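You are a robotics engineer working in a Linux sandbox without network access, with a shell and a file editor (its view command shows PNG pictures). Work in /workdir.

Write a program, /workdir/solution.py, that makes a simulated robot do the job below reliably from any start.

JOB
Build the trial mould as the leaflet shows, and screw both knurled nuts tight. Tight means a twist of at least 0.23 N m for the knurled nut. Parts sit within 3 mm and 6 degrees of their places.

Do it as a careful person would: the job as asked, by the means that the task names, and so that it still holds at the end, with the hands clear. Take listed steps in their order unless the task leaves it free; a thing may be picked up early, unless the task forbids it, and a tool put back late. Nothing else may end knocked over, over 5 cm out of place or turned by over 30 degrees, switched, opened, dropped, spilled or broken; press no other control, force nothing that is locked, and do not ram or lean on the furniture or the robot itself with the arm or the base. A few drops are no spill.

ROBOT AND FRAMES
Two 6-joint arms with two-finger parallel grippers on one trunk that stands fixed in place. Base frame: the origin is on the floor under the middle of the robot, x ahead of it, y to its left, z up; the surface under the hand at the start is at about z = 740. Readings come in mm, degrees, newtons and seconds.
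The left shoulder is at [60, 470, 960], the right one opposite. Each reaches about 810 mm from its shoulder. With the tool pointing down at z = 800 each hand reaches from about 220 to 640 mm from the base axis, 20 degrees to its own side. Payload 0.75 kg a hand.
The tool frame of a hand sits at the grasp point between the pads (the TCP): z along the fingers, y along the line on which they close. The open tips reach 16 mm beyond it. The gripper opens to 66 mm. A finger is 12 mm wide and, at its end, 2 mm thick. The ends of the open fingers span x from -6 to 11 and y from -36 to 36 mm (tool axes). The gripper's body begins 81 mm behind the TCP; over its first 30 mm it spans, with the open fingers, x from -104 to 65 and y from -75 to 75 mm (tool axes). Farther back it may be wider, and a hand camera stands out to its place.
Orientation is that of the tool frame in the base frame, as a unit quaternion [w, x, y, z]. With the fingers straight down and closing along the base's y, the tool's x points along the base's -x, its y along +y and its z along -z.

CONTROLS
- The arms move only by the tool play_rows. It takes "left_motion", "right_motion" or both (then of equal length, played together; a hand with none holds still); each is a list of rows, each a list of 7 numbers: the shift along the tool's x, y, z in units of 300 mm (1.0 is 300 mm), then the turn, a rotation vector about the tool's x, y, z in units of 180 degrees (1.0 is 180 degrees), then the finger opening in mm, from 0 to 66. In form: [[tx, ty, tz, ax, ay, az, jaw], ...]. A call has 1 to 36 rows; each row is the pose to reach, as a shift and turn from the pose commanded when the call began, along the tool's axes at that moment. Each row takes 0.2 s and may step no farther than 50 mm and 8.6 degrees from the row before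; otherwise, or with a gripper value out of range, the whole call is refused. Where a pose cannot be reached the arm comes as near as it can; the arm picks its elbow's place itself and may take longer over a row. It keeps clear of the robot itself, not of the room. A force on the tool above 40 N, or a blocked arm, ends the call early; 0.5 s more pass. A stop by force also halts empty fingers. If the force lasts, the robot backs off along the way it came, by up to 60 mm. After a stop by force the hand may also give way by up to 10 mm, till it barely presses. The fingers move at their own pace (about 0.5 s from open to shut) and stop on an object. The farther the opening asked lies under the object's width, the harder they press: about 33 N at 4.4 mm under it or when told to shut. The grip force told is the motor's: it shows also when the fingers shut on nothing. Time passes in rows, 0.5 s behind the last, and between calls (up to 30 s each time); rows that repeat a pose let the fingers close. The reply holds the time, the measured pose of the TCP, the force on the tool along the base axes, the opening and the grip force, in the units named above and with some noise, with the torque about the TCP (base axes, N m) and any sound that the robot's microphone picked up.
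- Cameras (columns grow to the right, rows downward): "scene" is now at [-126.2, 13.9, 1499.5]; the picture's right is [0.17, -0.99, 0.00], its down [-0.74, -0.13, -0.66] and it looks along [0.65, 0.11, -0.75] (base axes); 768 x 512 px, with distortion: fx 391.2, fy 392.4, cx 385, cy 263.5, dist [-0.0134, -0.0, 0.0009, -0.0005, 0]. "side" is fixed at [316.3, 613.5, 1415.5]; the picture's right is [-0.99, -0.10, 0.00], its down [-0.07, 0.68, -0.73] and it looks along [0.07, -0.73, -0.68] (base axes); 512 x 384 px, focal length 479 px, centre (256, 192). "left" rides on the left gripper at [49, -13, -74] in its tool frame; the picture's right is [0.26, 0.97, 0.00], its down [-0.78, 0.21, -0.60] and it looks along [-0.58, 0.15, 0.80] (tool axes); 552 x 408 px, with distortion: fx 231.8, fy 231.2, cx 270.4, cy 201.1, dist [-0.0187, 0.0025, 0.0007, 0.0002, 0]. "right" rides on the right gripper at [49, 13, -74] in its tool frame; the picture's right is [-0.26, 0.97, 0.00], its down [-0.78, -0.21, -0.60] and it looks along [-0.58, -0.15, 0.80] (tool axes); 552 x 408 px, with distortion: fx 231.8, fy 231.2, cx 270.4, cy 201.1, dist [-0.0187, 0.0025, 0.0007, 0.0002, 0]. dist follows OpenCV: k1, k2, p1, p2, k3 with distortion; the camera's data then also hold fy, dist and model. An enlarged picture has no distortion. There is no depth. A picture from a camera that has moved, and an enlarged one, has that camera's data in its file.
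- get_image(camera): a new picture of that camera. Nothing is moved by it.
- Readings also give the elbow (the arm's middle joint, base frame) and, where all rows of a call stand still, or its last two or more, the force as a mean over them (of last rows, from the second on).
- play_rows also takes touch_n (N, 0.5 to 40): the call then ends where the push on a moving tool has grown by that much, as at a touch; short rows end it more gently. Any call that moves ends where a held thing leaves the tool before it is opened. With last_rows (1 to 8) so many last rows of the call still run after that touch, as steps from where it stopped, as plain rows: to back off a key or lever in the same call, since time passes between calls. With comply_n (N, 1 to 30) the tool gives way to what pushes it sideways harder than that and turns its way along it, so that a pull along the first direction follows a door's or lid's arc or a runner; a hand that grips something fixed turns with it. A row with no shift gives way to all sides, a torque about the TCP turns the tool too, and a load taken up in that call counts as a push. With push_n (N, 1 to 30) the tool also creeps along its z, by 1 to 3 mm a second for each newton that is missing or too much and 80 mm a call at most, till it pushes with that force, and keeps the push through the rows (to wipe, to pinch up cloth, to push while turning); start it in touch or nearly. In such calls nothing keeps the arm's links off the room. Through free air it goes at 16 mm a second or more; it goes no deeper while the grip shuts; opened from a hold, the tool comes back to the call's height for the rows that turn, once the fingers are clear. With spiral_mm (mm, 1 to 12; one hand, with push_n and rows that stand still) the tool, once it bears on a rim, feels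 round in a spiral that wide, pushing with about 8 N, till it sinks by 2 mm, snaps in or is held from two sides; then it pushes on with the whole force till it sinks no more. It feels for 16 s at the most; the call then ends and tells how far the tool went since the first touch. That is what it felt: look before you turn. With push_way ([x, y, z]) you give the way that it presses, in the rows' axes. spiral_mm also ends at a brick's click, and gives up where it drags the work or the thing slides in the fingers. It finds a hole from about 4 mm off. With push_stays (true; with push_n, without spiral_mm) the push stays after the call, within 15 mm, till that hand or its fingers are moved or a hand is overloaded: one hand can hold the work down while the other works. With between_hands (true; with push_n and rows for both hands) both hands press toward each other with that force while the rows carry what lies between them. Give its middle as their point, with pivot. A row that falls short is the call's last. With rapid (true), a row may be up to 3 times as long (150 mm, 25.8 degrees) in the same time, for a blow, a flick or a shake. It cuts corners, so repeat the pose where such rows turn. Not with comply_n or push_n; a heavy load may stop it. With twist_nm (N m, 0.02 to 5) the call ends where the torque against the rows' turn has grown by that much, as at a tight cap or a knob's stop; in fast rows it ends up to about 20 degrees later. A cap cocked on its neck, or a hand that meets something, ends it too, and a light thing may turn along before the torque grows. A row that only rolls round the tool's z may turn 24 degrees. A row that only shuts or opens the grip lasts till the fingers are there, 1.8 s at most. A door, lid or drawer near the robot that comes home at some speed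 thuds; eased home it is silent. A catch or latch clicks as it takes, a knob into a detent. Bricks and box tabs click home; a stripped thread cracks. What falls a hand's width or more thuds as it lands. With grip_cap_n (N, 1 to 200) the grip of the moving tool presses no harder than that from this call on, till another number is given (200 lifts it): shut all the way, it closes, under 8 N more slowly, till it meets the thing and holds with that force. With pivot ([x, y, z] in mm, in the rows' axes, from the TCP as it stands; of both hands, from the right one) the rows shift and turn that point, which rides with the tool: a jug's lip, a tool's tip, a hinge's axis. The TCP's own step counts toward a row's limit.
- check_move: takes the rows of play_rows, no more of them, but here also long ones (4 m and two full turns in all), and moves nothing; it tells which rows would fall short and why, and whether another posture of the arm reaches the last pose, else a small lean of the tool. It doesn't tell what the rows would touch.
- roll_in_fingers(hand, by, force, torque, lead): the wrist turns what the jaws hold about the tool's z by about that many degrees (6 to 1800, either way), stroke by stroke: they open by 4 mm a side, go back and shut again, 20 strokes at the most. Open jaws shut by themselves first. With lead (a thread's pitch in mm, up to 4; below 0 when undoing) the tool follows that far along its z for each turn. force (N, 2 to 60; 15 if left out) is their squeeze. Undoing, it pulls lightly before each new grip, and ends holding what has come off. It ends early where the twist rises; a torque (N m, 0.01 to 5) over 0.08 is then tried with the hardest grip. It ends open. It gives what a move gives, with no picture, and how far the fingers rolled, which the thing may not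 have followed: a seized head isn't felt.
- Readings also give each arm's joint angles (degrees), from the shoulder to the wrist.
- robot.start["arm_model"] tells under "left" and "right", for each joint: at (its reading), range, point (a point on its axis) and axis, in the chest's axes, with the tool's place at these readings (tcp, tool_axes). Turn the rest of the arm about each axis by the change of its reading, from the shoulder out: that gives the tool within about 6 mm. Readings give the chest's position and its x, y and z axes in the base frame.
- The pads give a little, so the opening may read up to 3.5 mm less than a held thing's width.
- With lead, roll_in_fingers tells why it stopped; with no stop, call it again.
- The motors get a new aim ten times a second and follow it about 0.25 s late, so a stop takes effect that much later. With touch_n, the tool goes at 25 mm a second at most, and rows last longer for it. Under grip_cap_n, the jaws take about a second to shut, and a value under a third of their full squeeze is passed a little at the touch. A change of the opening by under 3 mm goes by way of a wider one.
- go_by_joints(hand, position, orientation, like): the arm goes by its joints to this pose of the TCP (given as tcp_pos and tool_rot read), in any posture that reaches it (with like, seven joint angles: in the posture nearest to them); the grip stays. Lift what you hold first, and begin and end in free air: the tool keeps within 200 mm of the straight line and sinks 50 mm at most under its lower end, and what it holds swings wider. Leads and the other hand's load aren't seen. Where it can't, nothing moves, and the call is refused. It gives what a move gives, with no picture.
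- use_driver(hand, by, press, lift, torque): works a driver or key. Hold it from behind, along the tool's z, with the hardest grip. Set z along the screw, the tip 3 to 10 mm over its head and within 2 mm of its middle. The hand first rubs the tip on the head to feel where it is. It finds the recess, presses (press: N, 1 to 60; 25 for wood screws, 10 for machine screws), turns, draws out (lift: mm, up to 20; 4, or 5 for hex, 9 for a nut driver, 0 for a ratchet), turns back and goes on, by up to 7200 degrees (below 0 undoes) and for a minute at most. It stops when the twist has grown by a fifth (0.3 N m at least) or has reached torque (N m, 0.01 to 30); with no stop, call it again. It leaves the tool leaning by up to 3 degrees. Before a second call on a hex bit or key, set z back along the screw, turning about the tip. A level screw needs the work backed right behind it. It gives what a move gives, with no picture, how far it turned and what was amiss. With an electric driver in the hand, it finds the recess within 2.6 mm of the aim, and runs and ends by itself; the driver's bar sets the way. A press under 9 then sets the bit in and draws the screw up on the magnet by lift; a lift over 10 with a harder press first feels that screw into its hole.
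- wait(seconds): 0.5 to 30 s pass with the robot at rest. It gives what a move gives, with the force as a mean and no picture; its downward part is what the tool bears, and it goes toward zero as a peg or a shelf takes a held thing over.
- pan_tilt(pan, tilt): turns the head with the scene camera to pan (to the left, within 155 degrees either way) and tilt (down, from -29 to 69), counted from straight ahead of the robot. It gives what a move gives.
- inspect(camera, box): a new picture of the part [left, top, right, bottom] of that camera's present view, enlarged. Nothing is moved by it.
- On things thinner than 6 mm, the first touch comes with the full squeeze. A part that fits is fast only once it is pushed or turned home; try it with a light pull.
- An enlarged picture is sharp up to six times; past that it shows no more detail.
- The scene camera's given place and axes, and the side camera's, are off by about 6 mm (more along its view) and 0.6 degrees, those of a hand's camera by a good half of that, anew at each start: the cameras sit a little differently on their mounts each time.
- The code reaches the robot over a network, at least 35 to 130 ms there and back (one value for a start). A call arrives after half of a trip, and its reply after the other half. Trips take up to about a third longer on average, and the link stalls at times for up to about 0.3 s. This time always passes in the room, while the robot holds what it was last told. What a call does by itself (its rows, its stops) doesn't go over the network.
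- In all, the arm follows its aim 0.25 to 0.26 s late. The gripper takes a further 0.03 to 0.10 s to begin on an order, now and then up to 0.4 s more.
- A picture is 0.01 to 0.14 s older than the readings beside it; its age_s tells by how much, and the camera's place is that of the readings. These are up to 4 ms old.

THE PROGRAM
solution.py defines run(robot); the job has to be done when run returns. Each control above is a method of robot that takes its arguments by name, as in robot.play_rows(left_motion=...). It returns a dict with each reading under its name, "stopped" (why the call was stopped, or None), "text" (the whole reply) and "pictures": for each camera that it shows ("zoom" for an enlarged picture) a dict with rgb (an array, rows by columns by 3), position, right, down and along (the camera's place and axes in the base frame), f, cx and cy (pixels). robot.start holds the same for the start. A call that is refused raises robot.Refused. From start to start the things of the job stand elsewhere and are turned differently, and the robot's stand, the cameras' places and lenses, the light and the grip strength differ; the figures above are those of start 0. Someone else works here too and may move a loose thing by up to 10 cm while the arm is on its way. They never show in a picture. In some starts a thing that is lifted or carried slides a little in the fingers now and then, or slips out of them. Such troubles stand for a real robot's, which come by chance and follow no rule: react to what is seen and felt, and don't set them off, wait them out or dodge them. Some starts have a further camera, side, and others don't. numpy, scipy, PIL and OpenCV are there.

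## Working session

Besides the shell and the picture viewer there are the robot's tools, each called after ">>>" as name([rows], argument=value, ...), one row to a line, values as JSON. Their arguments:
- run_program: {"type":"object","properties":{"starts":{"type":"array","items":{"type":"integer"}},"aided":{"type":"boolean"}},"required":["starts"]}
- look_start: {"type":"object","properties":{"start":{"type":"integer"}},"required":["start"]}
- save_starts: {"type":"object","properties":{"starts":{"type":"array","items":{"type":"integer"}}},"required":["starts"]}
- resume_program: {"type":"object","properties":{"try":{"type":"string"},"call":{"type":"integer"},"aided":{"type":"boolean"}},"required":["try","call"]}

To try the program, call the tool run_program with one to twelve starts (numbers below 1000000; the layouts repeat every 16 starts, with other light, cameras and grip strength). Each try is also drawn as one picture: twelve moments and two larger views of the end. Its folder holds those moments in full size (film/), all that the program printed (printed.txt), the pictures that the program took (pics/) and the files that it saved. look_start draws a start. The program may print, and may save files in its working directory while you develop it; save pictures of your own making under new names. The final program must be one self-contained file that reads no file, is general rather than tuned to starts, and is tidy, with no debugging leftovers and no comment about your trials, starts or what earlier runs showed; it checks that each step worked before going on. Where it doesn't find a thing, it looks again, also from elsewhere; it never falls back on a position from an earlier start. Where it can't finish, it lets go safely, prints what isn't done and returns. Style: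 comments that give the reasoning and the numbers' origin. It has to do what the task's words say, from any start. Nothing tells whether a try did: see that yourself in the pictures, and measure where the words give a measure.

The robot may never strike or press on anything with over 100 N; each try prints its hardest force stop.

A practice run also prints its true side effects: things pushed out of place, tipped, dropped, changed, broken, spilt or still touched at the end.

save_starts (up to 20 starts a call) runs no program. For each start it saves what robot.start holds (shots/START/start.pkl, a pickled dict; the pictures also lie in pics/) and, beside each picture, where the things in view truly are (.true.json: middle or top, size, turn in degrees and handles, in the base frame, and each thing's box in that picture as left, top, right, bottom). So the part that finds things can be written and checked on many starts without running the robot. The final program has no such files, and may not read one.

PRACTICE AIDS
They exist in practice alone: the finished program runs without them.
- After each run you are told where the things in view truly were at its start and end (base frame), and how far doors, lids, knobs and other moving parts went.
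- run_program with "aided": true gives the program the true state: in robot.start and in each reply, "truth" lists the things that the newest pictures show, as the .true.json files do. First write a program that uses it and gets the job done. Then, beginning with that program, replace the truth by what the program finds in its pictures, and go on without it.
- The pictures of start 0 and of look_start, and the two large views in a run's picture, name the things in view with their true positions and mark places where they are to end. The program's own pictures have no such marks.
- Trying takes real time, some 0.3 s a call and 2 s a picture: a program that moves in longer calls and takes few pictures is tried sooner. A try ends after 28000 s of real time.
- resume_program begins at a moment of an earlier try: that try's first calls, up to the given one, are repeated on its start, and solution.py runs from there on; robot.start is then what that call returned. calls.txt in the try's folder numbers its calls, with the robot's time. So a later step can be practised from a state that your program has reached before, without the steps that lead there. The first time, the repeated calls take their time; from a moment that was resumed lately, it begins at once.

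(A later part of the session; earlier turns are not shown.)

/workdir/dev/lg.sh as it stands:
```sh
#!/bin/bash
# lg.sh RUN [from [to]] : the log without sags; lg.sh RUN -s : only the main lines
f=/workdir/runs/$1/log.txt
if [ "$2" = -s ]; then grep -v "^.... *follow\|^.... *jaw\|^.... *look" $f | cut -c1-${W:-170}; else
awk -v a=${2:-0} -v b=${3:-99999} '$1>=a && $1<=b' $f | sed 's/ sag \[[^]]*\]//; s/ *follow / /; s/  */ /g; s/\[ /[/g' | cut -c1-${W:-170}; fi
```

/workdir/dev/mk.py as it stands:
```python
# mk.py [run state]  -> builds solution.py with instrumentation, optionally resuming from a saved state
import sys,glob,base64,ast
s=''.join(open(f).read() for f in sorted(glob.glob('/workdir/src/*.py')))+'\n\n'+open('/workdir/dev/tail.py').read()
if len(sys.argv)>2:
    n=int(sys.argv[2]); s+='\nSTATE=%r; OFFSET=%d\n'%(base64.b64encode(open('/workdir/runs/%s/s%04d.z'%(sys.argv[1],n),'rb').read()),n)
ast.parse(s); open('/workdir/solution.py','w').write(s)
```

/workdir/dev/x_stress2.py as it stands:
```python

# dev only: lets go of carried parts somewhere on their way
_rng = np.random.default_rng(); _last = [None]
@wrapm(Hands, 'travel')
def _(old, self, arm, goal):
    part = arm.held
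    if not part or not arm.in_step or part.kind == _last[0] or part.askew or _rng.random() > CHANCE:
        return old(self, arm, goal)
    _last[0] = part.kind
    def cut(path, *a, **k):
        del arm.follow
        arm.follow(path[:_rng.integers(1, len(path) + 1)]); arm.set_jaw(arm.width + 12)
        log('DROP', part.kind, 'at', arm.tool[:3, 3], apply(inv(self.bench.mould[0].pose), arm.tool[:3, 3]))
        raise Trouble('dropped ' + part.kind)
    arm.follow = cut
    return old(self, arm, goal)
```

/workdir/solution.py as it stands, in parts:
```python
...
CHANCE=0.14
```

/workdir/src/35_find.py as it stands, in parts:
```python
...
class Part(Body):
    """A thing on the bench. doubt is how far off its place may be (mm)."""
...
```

>>> run_program(starts=[123,124,125,126,127,128,129,130], aided=true)

```text
start 123: the program ran to its end; ended at 1849 s after 838 calls; force stops 0; side effects: none; picture: runs/044_start123/film.png
truly, at the start (base frame, mm): mould base plate middle [590.0, -75.0, 796.0], turned -90.0 degrees; ejector plate middle [382.0, 148.0, 770.0], turned 123.0 degrees; core plate middle [506.0, 110.0, 749.0], turned -63.0 degrees; cavity plate middle [640.0, 101.0, 750.0], turned -95.0 degrees; riser block middle [394.0, 55.0, 756.0], turned 71.0 degrees; return spring middle [461.0, -151.0, 750.0], turned -98.0 degrees; copper insert middle [391.0, -285.0, 750.0], turned 157.0 degrees; guide bush middle [590.0, -226.0, 753.0], turned -47.0 degrees; riser block middle [445.0, -35.0, 756.0], turned 18.0 degrees; return spring middle [486.0, -289.0, 750.0], turned 103.0 degrees; copper insert middle [368.0, -177.0, 750.0], turned -52.0 degrees; guide bush middle [656.0, -343.0, 753.0], turned 154.0 degrees; sprue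 bush middle [619.0, -278.0, 755.0], turned -125.0 degrees; locating ring middle [485.0, -214.0, 745.0], turned 106.0 degrees; knurled nut middle [664.0, -108.0, 748.0], turned 27.0 degrees; knurled nut middle [497.0, 1.0, 748.0], turned -92.0 degrees
truly, at the end (base frame, mm): mould base plate middle [484.0, -238.0, 796.0], turned -128.0 degrees; ejector plate middle [485.0, -238.0, 786.0], turned 53.0 degrees; core plate middle [485.0, -238.0, 797.0], turned -128.0 degrees; cavity plate middle [484.0, -238.0, 816.0], turned -128.0 degrees; riser block middle [454.0, -277.0, 772.0], turned 52.0 degrees; return spring middle [472.0, -228.0, 778.0], turned -163.0 degrees; copper insert middle [472.0, -254.0, 806.0], turned -128.0 degrees; guide bush middle [515.0, -198.0, 823.0], turned -7.0 degrees; riser block middle [515.0, -198.0, 772.0], turned 52.0 degrees; return spring middle [497.0, -247.0, 778.0], turned 143.0 degrees; copper insert middle [498.0, -221.0, 806.0], turned -128.0 degrees; guide bush middle [454.0, -278.0, 823.0], turned -165.0 degrees; sprue bush middle [515.0, -291.0, 755.0], turned -126.0 degrees; locating ring middle [451.0, -148.0, 745.0], turned 153.0 degrees; knurled nut middle [664.0, -108.0, 748.0], turned 27.0 degrees; knurled nut middle [497.0, 1.0, 748.0], turned -92.0 degrees
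Looking again: dropped ring.
Looking again: dropped sprue.
Looking again: not to be found: sprue.
Looking again: not to be found: sprue.
Looking again: not to be found: sprue.
Looking again: not to be found: sprue.
Looking again: not to be found: sprue.
Looking again: not to be found: sprue.
Looking again: not to be found: sprue.
Not fitted: sprue bush, locating ring, knurled nut, knurled nut.
838 calls 210 pics cpu 556

start 124: the program ran to its end; ended at 1551 s after 827 calls; force stops 0; side effects: none; picture: runs/044_start124/film.png
truly, at the start (base frame, mm): mould base plate middle [518.0, -19.0, 796.0], turned -82.0 degrees; ejector plate middle [317.0, 193.0, 770.0], turned 95.0 degrees; core plate middle [414.0, 158.0, 749.0], turned -86.0 degrees; cavity plate middle [539.0, 172.0, 750.0], turned -98.0 degrees; riser block middle [395.0, 32.0, 756.0], turned 10.0 degrees; return spring middle [335.0, -186.0, 750.0], turned -10.0 degrees; copper insert middle [483.0, -199.0, 750.0], turned 23.0 degrees; guide bush middle [322.0, -74.0, 753.0], turned -118.0 degrees; riser block middle [312.0, 112.0, 756.0], turned 93.0 degrees; return spring middle [341.0, -21.0, 750.0], turned -95.0 degrees; copper insert middle [441.0, -141.0, 750.0], turned -95.0 degrees; guide bush middle [389.0, -266.0, 753.0], turned -77.0 degrees; sprue bush middle [320.0, 27.0, 755.0], turned 132.0 degrees; locating ring middle [321.0, -242.0, 745.0], turned 108.0 degrees; knurled nut middle [551.0, -175.0, 748.0], turned 69.0 degrees; knurled nut middle [457.0, -260.0, 748.0], turned -100.0 degrees
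truly, at the end (base frame, mm): mould base plate middle [463.0, -164.0, 796.0], turned -102.0 degrees; ejector plate middle [464.0, -164.0, 786.0], turned 78.0 degrees; core plate middle [463.0, -164.0, 797.0], turned 78.0 degrees; cavity plate middle [464.0, -165.0, 816.0], turned 77.0 degrees; riser block middle [474.0, -115.0, 772.0], turned -102.0 degrees; return spring middle [447.0, -161.0, 778.0], turned 9.0 degrees; copper insert middle [468.0, -144.0, 806.0], turned 78.0 degrees; guide bush middle [453.0, -213.0, 823.0], turned -111.0 degrees; riser block middle [453.0, -213.0, 772.0], turned 78.0 degrees; return spring middle [479.0, -168.0, 778.0], turned -27.0 degrees; copper insert middle [459.0, -185.0, 806.0], turned -103.0 degrees; guide bush middle [474.0, -116.0, 823.0], turned -178.0 degrees; sprue bush middle [464.0, -164.0, 825.0], turned 108.0 degrees; locating ring middle [464.0, -164.0, 831.0], turned 40.0 degrees; knurled nut middle [453.0, -213.0, 844.0], turned -76.0 degrees; knurled nut middle [474.0, -115.0, 844.0], turned 30.0 degrees
Looking again: dropped insert.
Looking again: not where it was: sprue.
Looking again: dropped spring.
Looking again: the left arm stopped in row 1 (left hand): the held thing left the tool; the commanded pose is 
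Looking again: dropped core.
Looking again: the right arm stopped in row 1 (right hand): the held thing left the tool; the commanded pose i
Looking again: dropped ring.
Looking again: dropped nut.
The mould is built, its nuts tight.
827 calls 125 pics cpu 263

start 125: the program ran to its end; ended at 1503 s after 830 calls; force stops 0; side effects: none; picture: runs/044_start125/film.png
truly, at the start (base frame, mm): mould base plate middle [558.0, -85.0, 796.0], turned -83.0 degrees; ejector plate middle [444.0, -2.0, 770.0], turned 101.0 degrees; core plate middle [460.0, 123.0, 749.0], turned -88.0 degrees; cavity plate middle [578.0, 102.0, 750.0], turned -79.0 degrees; riser block middle [351.0, 35.0, 756.0], turned -168.0 degrees; return spring middle [550.0, -231.0, 750.0], turned 4.0 degrees; copper insert middle [337.0, -136.0, 750.0], turned 83.0 degrees; guide bush middle [334.0, -365.0, 753.0], turned -146.0 degrees; riser block middle [355.0, -47.0, 756.0], turned 44.0 degrees; return spring middle [380.0, -166.0, 750.0], turned 86.0 degrees; copper insert middle [550.0, -298.0, 750.0], turned 16.0 degrees; guide bush middle [591.0, -213.0, 753.0], turned -82.0 degrees; sprue bush middle [326.0, -205.0, 755.0], turned 27.0 degrees; locating ring middle [450.0, -304.0, 745.0], turned 145.0 degrees; knurled nut middle [496.0, -235.0, 748.0], turned -78.0 degrees; knurled nut middle [459.0, -163.0, 748.0], turned -58.0 degrees
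truly, at the end (base frame, mm): mould base plate middle [483.0, -228.0, 796.0], turned -109.0 degrees; ejector plate middle [483.0, -229.0, 786.0], turned 71.0 degrees; core plate middle [483.0, -228.0, 797.0], turned -109.0 degrees; cavity plate middle [483.0, -228.0, 816.0], turned -109.0 degrees; riser block middle [467.0, -276.0, 772.0], turned -109.0 degrees; return spring middle [498.0, -234.0, 778.0], turned 145.0 degrees; copper insert middle [490.0, -208.0, 806.0], turned 71.0 degrees; guide bush middle [499.0, -181.0, 823.0], turned -96.0 degrees; riser block middle [500.0, -181.0, 772.0], turned 71.0 degrees; return spring middle [468.0, -223.0, 778.0], turned 117.0 degrees; copper insert middle [476.0, -247.0, 806.0], turned 71.0 degrees; guide bush middle [467.0, -275.0, 823.0], turned -82.0 degrees; sprue bush middle [483.0, -228.0, 825.0], turned 59.0 degrees; locating ring middle [483.0, -229.0, 831.0], turned -123.0 degrees; knurled nut middle [499.0, -181.0, 844.0], turned -103.0 degrees; knurled nut middle [467.0, -276.0, 844.0], turned -85.0 degrees
Looking again: dropped riser.
Looking again: dropped spring.
Looking again: the left arm stopped in row 9 (left hand): the held thing left the tool; the commanded pose is 
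Looking again: dropped ring.
The mould is built, its nuts tight.
830 calls 117 pics cpu 144

start 126: the program ran to its end; ended at 921 s after 496 calls; force stops 0; side effects: none; picture: runs/044_start126/film.png
truly, at the start (base frame, mm): mould base plate middle [533.0, -90.0, 796.0], turned -86.0 degrees; ejector plate middle [375.0, 142.0, 770.0], turned -152.0 degrees; core plate middle [493.0, 90.0, 749.0], turned -91.0 degrees; cavity plate middle [586.0, 106.0, 750.0], turned -76.0 degrees; riser block middle [390.0, 66.0, 756.0], turned 74.0 degrees; return spring middle [306.0, -302.0, 750.0], turned 24.0 degrees; copper insert middle [333.0, -6.0, 750.0], turned -83.0 degrees; guide bush middle [598.0, -265.0, 753.0], turned -141.0 degrees; riser block middle [353.0, -92.0, 756.0], turned -161.0 degrees; return spring middle [465.0, -327.0, 750.0], turned 169.0 degrees; copper insert middle [377.0, -281.0, 750.0], turned 180.0 degrees; guide bush middle [364.0, -212.0, 753.0], turned 18.0 degrees; sprue bush middle [430.0, -251.0, 755.0], turned 114.0 degrees; locating ring middle [434.0, -37.0, 745.0], turned -149.0 degrees; knurled nut middle [380.0, -157.0, 748.0], turned 156.0 degrees; knurled nut middle [614.0, -135.0, 748.0], turned -23.0 degrees
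truly, at the end (base frame, mm): mould base plate middle [513.0, -233.0, 796.0], turned -99.0 degrees; ejector plate middle [512.0, -233.0, 786.0], turned 82.0 degrees; core plate middle [513.0, -233.0, 797.0], turned -99.0 degrees; cavity plate middle [586.0, 106.0, 750.0], turned -76.0 degrees; riser block middle [505.0, -282.0, 772.0], turned -99.0 degrees; return spring middle [497.0, -230.0, 778.0], turned 77.0 degrees; copper insert middle [510.0, -254.0, 806.0], turned -99.0 degrees; guide bush middle [598.0, -265.0, 753.0], turned -141.0 degrees; riser block middle [520.0, -183.0, 772.0], turned -100.0 degrees; return spring middle [529.0, -235.0, 778.0], turned -51.0 degrees; copper insert middle [517.0, -212.0, 806.0], turned -98.0 degrees; guide bush middle [364.0, -212.0, 753.0], turned 18.0 degrees; sprue bush middle [327.0, -238.0, 755.0], turned 30.0 degrees; locating ring middle [434.0, -37.0, 745.0], turned -149.0 degrees; knurled nut middle [380.0, -157.0, 748.0], turned 156.0 degrees; knurled nut middle [419.0, -199.0, 748.0], turned 7.0 degrees
Looking again: dropped spring.
Looking again: the left arm fell short.
Looking again: the left arm fell short.
Looking again: not where it was: cavity.
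Looking again: not to be found: cavity.
Looking again: the left arm fell short.
Looking again: not where it was: cavity.
Looking again: not to be found: cavity.
Looking again: the fingers didn't get down beside the cavity plate.
Not fitted: cavity plate, guide bush, guide bush, sprue bush, locating ring, knurled nut, knurled nut.
496 calls 114 pics cpu 163

start 127: the program ran to its end; ended at 1567 s after 831 calls; force stops 0; side effects: none; picture: runs/044_start127/film.png
truly, at the start (base frame, mm): mould base plate middle [561.0, 146.0, 796.0], turned -89.0 degrees; ejector plate middle [374.0, 222.0, 770.0], turned 5.0 degrees; core plate middle [452.0, 356.0, 749.0], turned 3.0 degrees; cavity plate middle [580.0, 315.0, 750.0], turned -88.0 degrees; riser block middle [460.0, 209.0, 756.0], turned 169.0 degrees; return spring middle [328.0, -150.0, 750.0], turned -75.0 degrees; copper insert middle [355.0, 318.0, 750.0], turned -85.0 degrees; guide bush middle [627.0, -138.0, 753.0], turned 52.0 degrees; riser block middle [377.0, 146.0, 756.0], turned -1.0 degrees; return spring middle [500.0, -25.0, 750.0], turned 46.0 degrees; copper insert middle [561.0, -160.0, 750.0], turned -111.0 degrees; guide bush middle [370.0, -24.0, 753.0], turned -4.0 degrees; sprue bush middle [320.0, -24.0, 755.0], turned 109.0 degrees; locating ring middle [445.0, -53.0, 745.0], turned -6.0 degrees; knurled nut middle [556.0, -36.0, 748.0], turned 119.0 degrees; knurled nut middle [544.0, -108.0, 748.0], turned 92.0 degrees
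truly, at the end (base frame, mm): mould base plate middle [500.0, 218.0, 796.0], turned -65.0 degrees; ejector plate middle [500.0, 218.0, 786.0], turned 115.0 degrees; core plate middle [500.0, 218.0, 797.0], turned -65.0 degrees; cavity plate middle [500.0, 218.0, 816.0], turned 114.0 degrees; riser block middle [521.0, 172.0, 772.0], turned 115.0 degrees; return spring middle [514.0, 224.0, 778.0], turned -47.0 degrees; copper insert middle [491.0, 237.0, 806.0], turned -65.0 degrees; guide bush middle [521.0, 173.0, 823.0], turned -156.0 degrees; riser block middle [479.0, 263.0, 772.0], turned -65.0 degrees; return spring middle [485.0, 211.0, 778.0], turned 45.0 degrees; copper insert middle [508.0, 199.0, 806.0], turned -65.0 degrees; guide bush middle [479.0, 263.0, 823.0], turned 99.0 degrees; sprue bush middle [500.0, 218.0, 825.0], turned 103.0 degrees; locating ring middle [499.0, 218.0, 831.0], turned -12.0 degrees; knurled nut middle [479.0, 263.0, 844.0], turned 93.0 degrees; knurled nut middle [521.0, 172.0, 844.0], turned 63.0 degrees
Looking again: dropped spring.
Looking again: dropped nut.
Looking again: the right arm stopped in row 11 (right hand): the held thing left the tool; the commanded pose 
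Looking again: the knurled nut lies another way than it seemed to.
The mould is built, its nuts tight.
831 calls 120 pics cpu 227

start 128: the program ran to its end; ended at 1454 s after 784 calls; force stops 0; side effects: none; picture: runs/044_start128/film.png
truly, at the start (base frame, mm): mould base plate middle [492.0, -22.0, 796.0], turned -83.0 degrees; ejector plate middle [336.0, -62.0, 770.0], turned -94.0 degrees; core plate middle [432.0, 164.0, 749.0], turned -100.0 degrees; cavity plate middle [526.0, 196.0, 750.0], turned 91.0 degrees; riser block middle [296.0, 122.0, 756.0], turned -120.0 degrees; return spring middle [455.0, -141.0, 750.0], turned -136.0 degrees; copper insert middle [291.0, -178.0, 750.0], turned -56.0 degrees; guide bush middle [511.0, -315.0, 753.0], turned -64.0 degrees; riser block middle [285.0, 49.0, 756.0], turned 113.0 degrees; return spring middle [388.0, 7.0, 750.0], turned -142.0 degrees; copper insert middle [368.0, -142.0, 750.0], turned -51.0 degrees; guide bush middle [445.0, -219.0, 753.0], turned 61.0 degrees; sprue bush middle [513.0, -168.0, 755.0], turned -57.0 degrees; locating ring middle [348.0, -275.0, 745.0], turned -61.0 degrees; knurled nut middle [269.0, -41.0, 748.0], turned 1.0 degrees; knurled nut middle [498.0, -255.0, 748.0], turned 140.0 degrees
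truly, at the end (base frame, mm): mould base plate middle [467.0, -183.0, 796.0], turned -90.0 degrees; ejector plate middle [467.0, -182.0, 786.0], turned -90.0 degrees; core plate middle [467.0, -182.0, 797.0], turned -90.0 degrees; cavity plate middle [467.0, -183.0, 816.0], turned 90.0 degrees; riser block middle [467.0, -232.0, 772.0], turned -90.0 degrees; return spring middle [451.0, -183.0, 778.0], turned -112.0 degrees; copper insert middle [468.0, -161.0, 806.0], turned 90.0 degrees; guide bush middle [467.0, -233.0, 823.0], turned 9.0 degrees; riser block middle [467.0, -133.0, 772.0], turned 91.0 degrees; return spring middle [483.0, -183.0, 778.0], turned -111.0 degrees; copper insert middle [468.0, -203.0, 806.0], turned -90.0 degrees; guide bush middle [467.0, -133.0, 823.0], turned 160.0 degrees; sprue bush middle [467.0, -183.0, 825.0], turned -57.0 degrees; locating ring middle [468.0, -183.0, 831.0], turned -9.0 degrees; knurled nut middle [467.0, -233.0, 844.0], turned 45.0 degrees; knurled nut middle [467.0, -133.0, 844.0], turned -147.0 degrees
Looking again: dropped spring.
Looking again: the right arm stopped in row 1 (right hand): the held thing left the tool; the commanded pose i
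Looking again: the right arm stopped in row 2 (right hand): the held thing left the tool; the commanded pose i
Looking again: dropped cavity.
Looking again: dropped bush.
Looking again: the right arm stopped in row 1 (right hand): the held thing left the tool; the commanded pose i
The mould is built, its nuts tight.
784 calls 118 pics cpu 140

start 129: the program ran to its end; ended at 1474 s after 771 calls; force stops 0; side effects: none; picture: runs/044_start129/film.png
truly, at the start (base frame, mm): mould base plate middle [510.0, 38.0, 796.0], turned -72.0 degrees; ejector plate middle [324.0, 302.0, 770.0], turned 130.0 degrees; core plate middle [427.0, 258.0, 749.0], turned -98.0 degrees; cavity plate middle [533.0, 228.0, 750.0], turned -77.0 degrees; riser block middle [335.0, 182.0, 756.0], turned -68.0 degrees; return spring middle [292.0, -154.0, 750.0], turned -139.0 degrees; copper insert middle [395.0, -85.0, 750.0], turned -109.0 degrees; guide bush middle [599.0, -210.0, 753.0], turned 84.0 degrees; riser block middle [332.0, -217.0, 756.0], turned 30.0 degrees; return spring middle [388.0, 94.0, 750.0], turned 145.0 degrees; copper insert middle [484.0, -192.0, 750.0], turned -46.0 degrees; guide bush middle [281.0, 73.0, 753.0], turned 140.0 degrees; sprue bush middle [345.0, 63.0, 755.0], turned -110.0 degrees; locating ring middle [294.0, -57.0, 745.0], turned 23.0 degrees; knurled nut middle [463.0, -91.0, 748.0], turned -7.0 degrees; knurled nut middle [336.0, 9.0, 748.0], turned 16.0 degrees
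truly, at the end (base frame, mm): mould base plate middle [450.0, 171.0, 796.0], turned -70.0 degrees; ejector plate middle [450.0, 171.0, 786.0], turned 110.0 degrees; core plate middle [450.0, 171.0, 797.0], turned -70.0 degrees; cavity plate middle [449.0, 171.0, 816.0], turned -70.0 degrees; riser block middle [433.0, 218.0, 772.0], turned -70.0 degrees; return spring middle [465.0, 176.0, 778.0], turned 147.0 degrees; copper insert middle [442.0, 191.0, 806.0], turned -70.0 degrees; guide bush middle [466.0, 124.0, 823.0], turned 137.0 degrees; riser block middle [467.0, 124.0, 772.0], turned -71.0 degrees; return spring middle [434.0, 166.0, 778.0], turned 74.0 degrees; copper insert middle [456.0, 152.0, 806.0], turned 110.0 degrees; guide bush middle [433.0, 218.0, 823.0], turned -178.0 degrees; sprue bush middle [449.0, 170.0, 825.0], turned -11.0 degrees; locating ring middle [449.0, 170.0, 831.0], turned -18.0 degrees; knurled nut middle [467.0, 124.0, 844.0], turned -19.0 degrees; knurled nut middle [433.0, 218.0, 844.0], turned -12.0 degrees
Looking again: dropped riser.
The mould is built, its nuts tight.
771 calls 110 pics cpu 132

start 130: the program ran to its end; ended at 2645 s after 596 calls; force stops 0; side effects: none; picture: runs/044_start130/film.png
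truly, at the start (base frame, mm): mould base plate middle [540.0, -25.0, 796.0], turned -90.0 degrees; ejector plate middle [332.0, 215.0, 770.0], turned 178.0 degrees; core plate middle [487.0, 160.0, 749.0], turned -97.0 degrees; cavity plate middle [592.0, 154.0, 750.0], turned -82.0 degrees; riser block middle [571.0, -184.0, 756.0], turned -122.0 degrees; return spring middle [332.0, 79.0, 750.0], turned 50.0 degrees; copper insert middle [358.0, -287.0, 750.0], turned 72.0 degrees; guide bush middle [617.0, -96.0, 753.0], turned -93.0 degrees; riser block middle [401.0, 46.0, 756.0], turned 154.0 degrees; return spring middle [429.0, -230.0, 750.0], turned -132.0 degrees; copper insert middle [622.0, -280.0, 750.0], turned 40.0 degrees; guide bush middle [375.0, -73.0, 753.0], turned 26.0 degrees; sprue bush middle [459.0, 64.0, 755.0], turned -3.0 degrees; locating ring middle [400.0, -136.0, 745.0], turned 17.0 degrees; knurled nut middle [562.0, -264.0, 748.0], turned -149.0 degrees; knurled nut middle [339.0, -228.0, 748.0], turned -51.0 degrees
truly, at the end (base frame, mm): mould base plate middle [467.0, -220.0, 796.0], turned -110.0 degrees; ejector plate middle [466.0, -220.0, 786.0], turned 71.0 degrees; core plate middle [355.0, -145.0, 756.0], turned -59.0 degrees; cavity plate middle [592.0, 154.0, 750.0], turned -82.0 degrees; riser block middle [484.0, -173.0, 772.0], turned -111.0 degrees; return spring middle [481.0, -225.0, 778.0], turned 31.0 degrees; copper insert middle [358.0, -287.0, 750.0], turned 72.0 degrees; guide bush middle [617.0, -96.0, 753.0], turned -93.0 degrees; riser block middle [450.0, -267.0, 772.0], turned -110.0 degrees; return spring middle [451.0, -215.0, 778.0], turned -102.0 degrees; copper insert middle [622.0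, -280.0, 750.0], turned 40.0 degrees; guide bush middle [375.0, -73.0, 753.0], turned 26.0 degrees; sprue bush middle [459.0, 64.0, 755.0], turned -3.0 degrees; locating ring middle [400.0, -135.0, 745.0], turned 17.0 degrees; knurled nut middle [562.0, -264.0, 748.0], turned -149.0 degrees; knurled nut middle [339.0, -228.0, 748.0], turned -51.0 degrees
Looking again: dropped riser.
Looking again: not where it was: riser.
Looking again: dropped core.
Looking again: not to be found: core.
Looking again: not to be found: core.
Looking again: not to be found: core.
Looking again: not to be found: core.
Looking again: not to be found: core.
Looking again: not to be found: core.
Looking again: not to be found: core.
Not fitted: core plate, copper insert, copper insert, cavity plate, guide bush, guide bush, sprue bush, locati
596 calls 176 pics cpu 1666
```

```bash
cd /workdir
W=150 dev/lg.sh 044_start126 -s | awk '/cavity/{f=1} f' | grep -v "on pins" | head -36; grep -n "fell short" -B3 runs/044_start126/log.txt | cut -c1-200 | head -14
```

```text
 390 CARRY cavity to [340. -20.] lean 0>0
 390 PICK left cavity tilt 24 at [579.7 109.4 761.5]
 396 PRINT Looking again: the left arm fell short.
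 396 SURVEY []
 401   surveyed [] []
 401 CARRY cavity to [340. -20.] lean 0>0
 401 PICK left cavity tilt 24 at [579.8 110.3 761.5]
 408 PRINT Looking again: the left arm fell short.
 408 SURVEY []
 413   surveyed [] []
 413 CARRY cavity to [340. -20.] lean 0>0
 413 PICK left cavity tilt 24 at [579.8 110.2 761.5]
 415 PRINT Looking again: not where it was: cavity.
 415 SURVEY ['cavity']
 418   find cavity 0.90 [580.4 107.5 740. ] 0
 418   find cavity 0.00 None None
 418   find cavity 0.90 [580.4 107.5 740. ] 0
 418   find cavity 0.00 None None
 418   find askew cavity 0.00 None None
 420   find cavity 0.00 None None
 420   find askew cavity 0.00 None None
 423   find cavity 0.85 [579.8 106.5 740. ] 0
 423   find cavity 0.00 None None
 423   find askew cavity 0.00 None None
 426   find cavity 0.23 [618.6  98.9 740. ] 0
 426   find askew cavity 0.30 [565.6 149.9 771.6] 88
 429   find cavity 0.00 None None
 429   find askew cavity 0.00 None None
 432   find cavity 0.85 [579.7 109.3 740. ] 0
 432   find cavity 0.00 None None
 432   find askew cavity 0.00 None None
 435   find cavity 0.00 None None
 435   find askew cavity 0.00 None None
 438   find cavity 0.07 [604.3 181.2 740. ] 0
 438   find askew cavity 0.12 [582.5 152.2 779.4] 82
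 441   find cavity 0.00 None None
459- 394     follow l 6 to [586. 109. 767.] miss [-1.7  1.3 -5.7  0.5  0.6  0.2] sag [-0.19  0.66  1.23  0.15 -0.29  0.04] F [-1.7  1.3  2.5] w 66.0
460- 395     follow l 6 to [588. 109. 771.] miss [ 0.6  0.8 -1.   0.   0.  -0.1] sag [-0.2   0.94  1.16  0.24 -0.17 -0.1 ] F [ 1.4 -1.1  2.7] w 66.0
461- 396     follow l 5 to [588. 108. 759.] miss [-0.2 -0.3  5.3 -0.4 -0.4  0.1] sag [-0.15  1.05  1.02  0.23 -0.11 -0.02] F [-3.4  2.2  2.3] w 66.0
462: 396 PRINT Looking again: the left arm fell short.
--
473- 406     follow l 6 to [586. 108. 770.] miss [-1.7  1.1 -2.1  0.1  0.6 -0.1] sag [-0.16  0.31  3.07  0.09 -1.15  0.2 ] F [-7.7  4.8  2.6] w 66.0
474- 407     follow l 6 to [586. 107. 771.] miss [-1.6 -0.5 -1.9  0.   0.3 -0.2] sag [-0.12  0.32  3.23 -0.03 -1.05  0.29] F [-10.3   5.7   2.6] w 66.0
475- 408     follow l 5 to [588. 107. 764.] miss [ 1.4  0.1 10.4 -0.1 -0.7  0.1] sag [-0.15  0.36  3.32 -0.12 -1.03  0.39] F [-11.1   6.3   2.3] w 66.0
476: 408 PRINT Looking again: the left arm fell short.
--
550- 449     follow l 6 to [585. 109. 767.] miss [-2.8  2.  -4.9  0.4  0.4 -0. ] sag [-0.12  0.38  2.61  0.07 -0.8   0.19] F [-11.4   5.8   2.4] w 66.0
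551- 450     follow l 6 to [588. 109. 770.] miss [-0.3  1.5 -1.8  0.2  0.   0.3] sag [-0.13  0.11  3.58  0.1  -1.21  0.31] F [-12.3   7.4   1.6] w 66.0
552- 451     follow l 5 to [587. 108. 765.] miss [-0.5 -1.1 11.9 -0.4 -0.1 -0.4] sag [-0.11 -0.09  4.13  0.16 -1.53  0.27] F [-8.5  5.1  2. ] w 66.0
553: 451 PRINT Looking again: the left arm fell short.
```

```bash
cd /workdir; wc -l src/*.py; ls runs | tail -12
```

```text
    21 src/00_head.py
    78 src/10_geom.py
    97 src/20_shape.py
   118 src/25_parts.py
   292 src/30_view.py
   244 src/35_find.py
    48 src/40_kin.py
   122 src/42_hand.py
   212 src/50_arm.py
   183 src/55_bench.py
   269 src/60_plan.py
   217 src/65_eyes.py
   342 src/70_hands.py
   224 src/80_job.py
  2467 total
042_start111
043_start120
043_start121
043_start122
044_start123
044_start124
044_start125
044_start126
044_start127
044_start128
044_start129
044_start130
```

```bash
cd /workdir; cat src/40_kin.py src/50_arm.py
```

```text
# --------------------------------------------------------------------------
# The arms' geometry, worked out from robot.start["arm_model"]. Joint angles
# are in degrees and counted as on the right arm: swing, shoulder, elbow,
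# forearm roll, wrist, tool roll.
# --------------------------------------------------------------------------

UPPER_ARM, FOREARM, HAND = 305.87, 299.98, 199.75
ELBOW_STRAIGHT = 11.22
TOOL_IN_LINK = np.array([[0, 0, 1], [0, 1, 0], [-1, 0, 0]], float)
DOWN = np.diag([-1.0, 1.0, -1.0])       # the tool upright, closing along y


def forward(shoulder, q):
    """The tool's pose at these joint angles."""
    swing = turn(2, q[0])
    upper = swing @ turn(1, q[1] - 90 + ELBOW_STRAIGHT)
    fore = swing @ turn(1, q[1] + q[2] - 90)
    link = fore @ turn(0, q[3]) @ turn(1, q[4]) @ turn(0, q[5])
    return frame(link @ TOOL_IN_LINK, shoulder + UPPER_ARM * upper[:, 0]
                 + FOREARM * fore[:, 0] + HAND * link[:, 0])


def stretch(shoulder, T):
    """How far the wrist is from the shoulder; 606 mm is a straight arm."""
    return norm(T[:3, 3] - HAND * T[:3, 2] - shoulder)


def inverse(shoulder, T):
    """The joint angles, elbow up, that come nearest to a pose of the tool."""
    x, y, z = T[:3, 3] - HAND * T[:3, 2] - shoulder
    bend = np.arccos(np.clip((x * x + y * y + z * z - UPPER_ARM ** 2 - FOREARM ** 2)
                             / (2 * UPPER_ARM * FOREARM), -1, 1))
    rise = np.arctan2(z, np.hypot(x, y)) + np.arctan2(
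        FOREARM * np.sin(bend), UPPER_ARM + FOREARM * np.cos(bend))
    swing = np.arctan2(y, x)
    fore = turn(2, np.degrees(swing)) @ turn(1, np.degrees(bend - rise))
    M = fore.T @ T[:3, :3] @ TOOL_IN_LINK.T
    q = np.degrees([swing, -rise, bend, np.arctan2(M[1, 0], -M[2, 0]),
                    np.arccos(np.clip(M[0, 0], -1, 1)), np.arctan2(M[0, 1], M[0, 2])])
    return q + [0, 90 - ELBOW_STRAIGHT, ELBOW_STRAIGHT, 0, 0, 0]


def jacobian(shoulder, q):
    """The tool's shift (mm) and turn (radians) per degree of each joint."""
    T = forward(shoulder, q)
    return np.stack([gap(T, forward(shoulder, q + 0.01 * e)) / 0.01 for e in np.eye(6)], 1)


# --------------------------------------------------------------------------
# Moving an arm
# --------------------------------------------------------------------------

class Trouble(Exception):
    """A step didn't work out; the text says what was seen."""


class Arm:
    """Brings a tool to true poses, and knows what it holds.

    A soft joint rests at its command plus a sag, and lags by a band of friction
    against the way it last moved. Every command is corrected by both, and the
    sag, which changes with posture and load, is learnt from each miss.
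    """

    # Degrees per joint, measured at a reach of 500 mm.
    SAG = np.array([0, 1.25, 0.6, 0, 0, 0])
    BAND = np.array([0.3, 0.8, 0.4, 0.1, 0.1, 0.38])
    STILL = np.array([0.03, 0.04, 0.06, 0.06, 0.08, 0.2])   # 0.3 mm: no move at all
    STIFFNESS = np.array([2.0, 3.0, 3.0, 1.0, 1.0, 1.0])    # N m per degree
    # Swing and roll come from one side to a fine pose, so that friction acts alike.
    ASIDE = np.array([0.3, 0, 0, 0, 0, 0.5])
    STRETCH = 575           # the robot stops short at about 594

    def __init__(self, robot, hand):
        self.robot, self.hand = robot, hand
        self.shoulder = (np.array(robot.start["arm_model"][hand]["point"][1])
                         + robot.start["chest position"])
        self.side = np.sign(self.shoulder[1])
        self.calibration = Calibration(self.shoulder)
        self.sag, self.free_sag, self.jaw = self.SAG.copy(), None, 66.0
        self.held = self.grip = None    # the part, and its pose in the tool's frame
        self.taken_from = None          # where on the table it can be put back
        self.picture = self.view = self.in_view = None      # of its camera's last look
        self.take(robot.start)
        self.mount = inv(self.read) @ told_pose(robot.start["pictures"][hand])
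        self.mount_fitted = False
        # Out of the way of the other arm, and of the head's view of the bench.
        self.parking = frame(DOWN, (260, self.side * 520, 1060))
        self.lose_step()

    def take(self, reply):
        w, x, y, z = reply[self.hand + "_tool_rot"]
        self.read = frame(Rotation.from_quat([x, y, z, w]).as_matrix(),
                          reply[self.hand + "_tcp_pos"])
        self.q = inverse(self.shoulder, self.read)
        self.width = reply[self.hand + "_gripper_width"]
        self.squeezes = reply[self.hand + "_gripper_force"] > 8
        self.reply = reply

    @property
    def tool(self):
        return self.calibration.true(self.read)

    def joints(self, T):
        return inverse(self.shoulder, self.calibration.reading(T))

    def distance(self, P):
        """How far points are from the shoulder, seen from above."""
        return norm(np.asarray(P)[..., :2] - self.shoulder[:2])

    def reaches(self, T):
        if stretch(self.shoulder, T) > self.STRETCH:
            return False
        # The tool rolls by 175 degrees either way and the wrist bends by 126.
        q = inverse(self.shoulder, T)
        return abs(q[5]) < 155 and 20 < q[4] < 118 and abs(q[3]) < 80

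    def skin(self):
        """Points on the gripper and on what it holds, in the tool's frame."""
        if not self.held:
            return gripper_skin(self.jaw)
        shape = self.held.shape
        around = skin([box(*np.c_[shape.low, shape.high].ravel())], 8)
        return np.vstack([gripper_skin(self.width), apply(self.grip, around)])

    def lose_step(self):
        """Rows count from the commanded pose, which is unknown at the start and
        after a stop; it can only be guessed."""
        self.command, self.in_step = forward(self.shoulder, self.q - self.sag), False

    def resync(self):
        """A move by joints to where the arm is, in free air, sets it anew."""
        x, y, z, w = Rotation.from_matrix(self.command[:3, :3]).as_quat()
        try:
            self.take(self.robot.go_by_joints(
                hand=self.hand, position=self.command[:3, 3].tolist(), orientation=[w, x, y, z],
                like=list(self.reply[self.hand + "_joint angles"])))
            self.in_step = True
        except self.robot.Refused:
            pass

    def send(self, poses, **options):
        """Plays commanded poses as rows."""
        rows, last = [], self.command
        for T in poses:
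            step = gap(last, T)
            # A row may step 50 mm and 8.6 degrees.
            n = int(max(norm(step[:3]) / 48, np.degrees(norm(step[3:])) / 8.3)) + 1
            rows += [nudged(last, step * k / n, last[:3, 3]) for k in range(1, n + 1)]
            last = T
        for first in range(0, len(rows), 36):
            batch = [inv(self.command) @ T for T in rows[first:first + 36]]
            motion = [np.r_[T[:3, 3] / 300, rotvec(T[:3, :3]) / np.pi, self.jaw].tolist()
                      for T in batch]
            try:
                self.take(self.robot.play_rows(**{self.hand + "_motion": motion}, **options))
            except self.robot.Refused as refusal:
                raise Trouble(f"a move of the {self.hand} arm was refused: {refusal}")
            self.command = rows[first + len(batch) - 1]
            if self.reply["stopped"] or "out of reach" in self.reply["text"]:
                self.lose_step()
                raise Trouble(f"the {self.hand} arm {self.reply['stopped'] or 'fell short'}")

    def follow(self, path, learn=0.3):
        """Leads the readings along a path of joint angles; this share of the
        miss at its end is put down to the sag."""
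        way, at, commands = np.zeros(6), self.q, []
        for q in path:
            moves = np.abs(q - at) > self.STILL
            way, at = np.where(moves, np.sign(q - at), way), np.where(moves, q, at)
            commands.append(forward(self.shoulder, q - self.sag + way * self.BAND))
        self.send(commands)
        if self.in_step:
            self.sag += learn * np.clip(self.q - path[-1], -3, 3)

    def line(self, start, end, step):
        """Joint angles along a straight line between true poses."""
        start, end = self.calibration.reading(start), self.calibration.reading(end)
        d = gap(start, end)
        n = int(max(norm(d[:3]) / step, np.degrees(norm(d[3:])) / min(8, step))) + 1
        return [inverse(self.shoulder, nudged(start, d * k / n, start[:3, 3]))
                for k in range(1, n + 1)]

    def move(self, T, step=10, learn=0.3):
        self.follow(self.line(self.tool, T, step), learn)

    def settle(self, T, within):
        """Comes down onto a pose from just above, anew until the tool is within
        so many mm of it sideways; every move scatters by some 0.5 mm."""
        if not self.in_step:
            self.move(raised(T, 25))
            self.resync()
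        for attempt in range(6):
            top = self.joints(raised(T, 9))
            down = self.line(raised(T, 9), T, 2.4)
            self.follow([top + self.ASIDE] * 2 + down, 0.5)
            miss = gap(T, self.tool)
            if (np.hypot(norm(miss[:2]), 25 * miss[5]) < within * (1 + 0.15 * attempt)
                    and abs(miss[2]) < 2):
                return

    def descend(self, T, step, learn=0.3):
        """Straight down to the height of a pose, without stirring the other joints."""
        tool = self.tool
        self.follow(self.line(tool, raised(tool, T[2, 3] - tool[2, 3]), step), learn)

    def stir(self, radius, depth):
        """One round of a spiral, aimed so far below where the tool is now."""
        tool, turns = self.tool, np.linspace(0, 1.25, 11)[1:]
        offsets = np.c_[np.cos(2 * np.pi * turns), np.sin(2 * np.pi * turns)]
        offsets *= radius * np.minimum(1, 4 * turns)[:, None]
        self.follow([self.joints(shifted(tool, (x, y, -depth))) for x, y in offsets], learn=0)

    def peck(self, T, lift, depth):
        """Lifts the tool, brings it over the pose T and aims so far below that."""
        top = self.joints(raised(T, lift))
        self.follow([self.joints(raised(self.tool, lift)), top + self.ASIDE, top + self.ASIDE]
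                    + self.line(raised(T, lift), raised(T, -depth), 2.4), learn=0)

    def relax(self):
        """Stops pressing on whatever the tool touches."""
        self.follow([self.q], learn=0)

    def take_load(self, newtons):
        """Expects the sag of so much weight in the fingers from now on."""
        if not self.calibration.load:
            self.free_sag = self.sag.copy()
        torques = -jacobian(self.shoulder, self.q)[2] * newtons * np.degrees(1) / 1000
        self.sag = self.free_sag + torques / self.STIFFNESS
        self.calibration.load = newtons

    def set_jaw(self, opening):
        self.jaw = float(np.clip(opening, 0, 66))
        self.send([self.command])

    def shut_on(self, name, width, slack=0):
        """Far enough under the width for the full squeeze, and to tell an empty
        grip. The pads give by up to 3.5 mm."""
        self.set_jaw(width - slack - 12)
        if not -4.5 - slack < self.width - width < 2:
            raise Trouble(f"the fingers shut to {self.width:.0f} mm on the {name}")

    def roll(self, degrees, **options):
        """Turns the last joint alone, clockwise from above if the tool points
        down. Returns whether it got there, rather than being stopped by twist."""
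        n = int(abs(degrees) / 8) + 1
        try:
            self.send([self.command @ upright(0, 0, 0, degrees * k / n)
                       for k in range(1, n + 1)], **options)
        except Trouble:
            if "torque grew" not in str(self.reply["stopped"]):
                raise
        return not self.reply["stopped"]

    @property
    def twist(self):
        """The torque (N m) against a clockwise roll, with the joint's own friction."""
        return -self.read[:3, 2] @ self.reply[self.hand + "_wrist_torque"]
```

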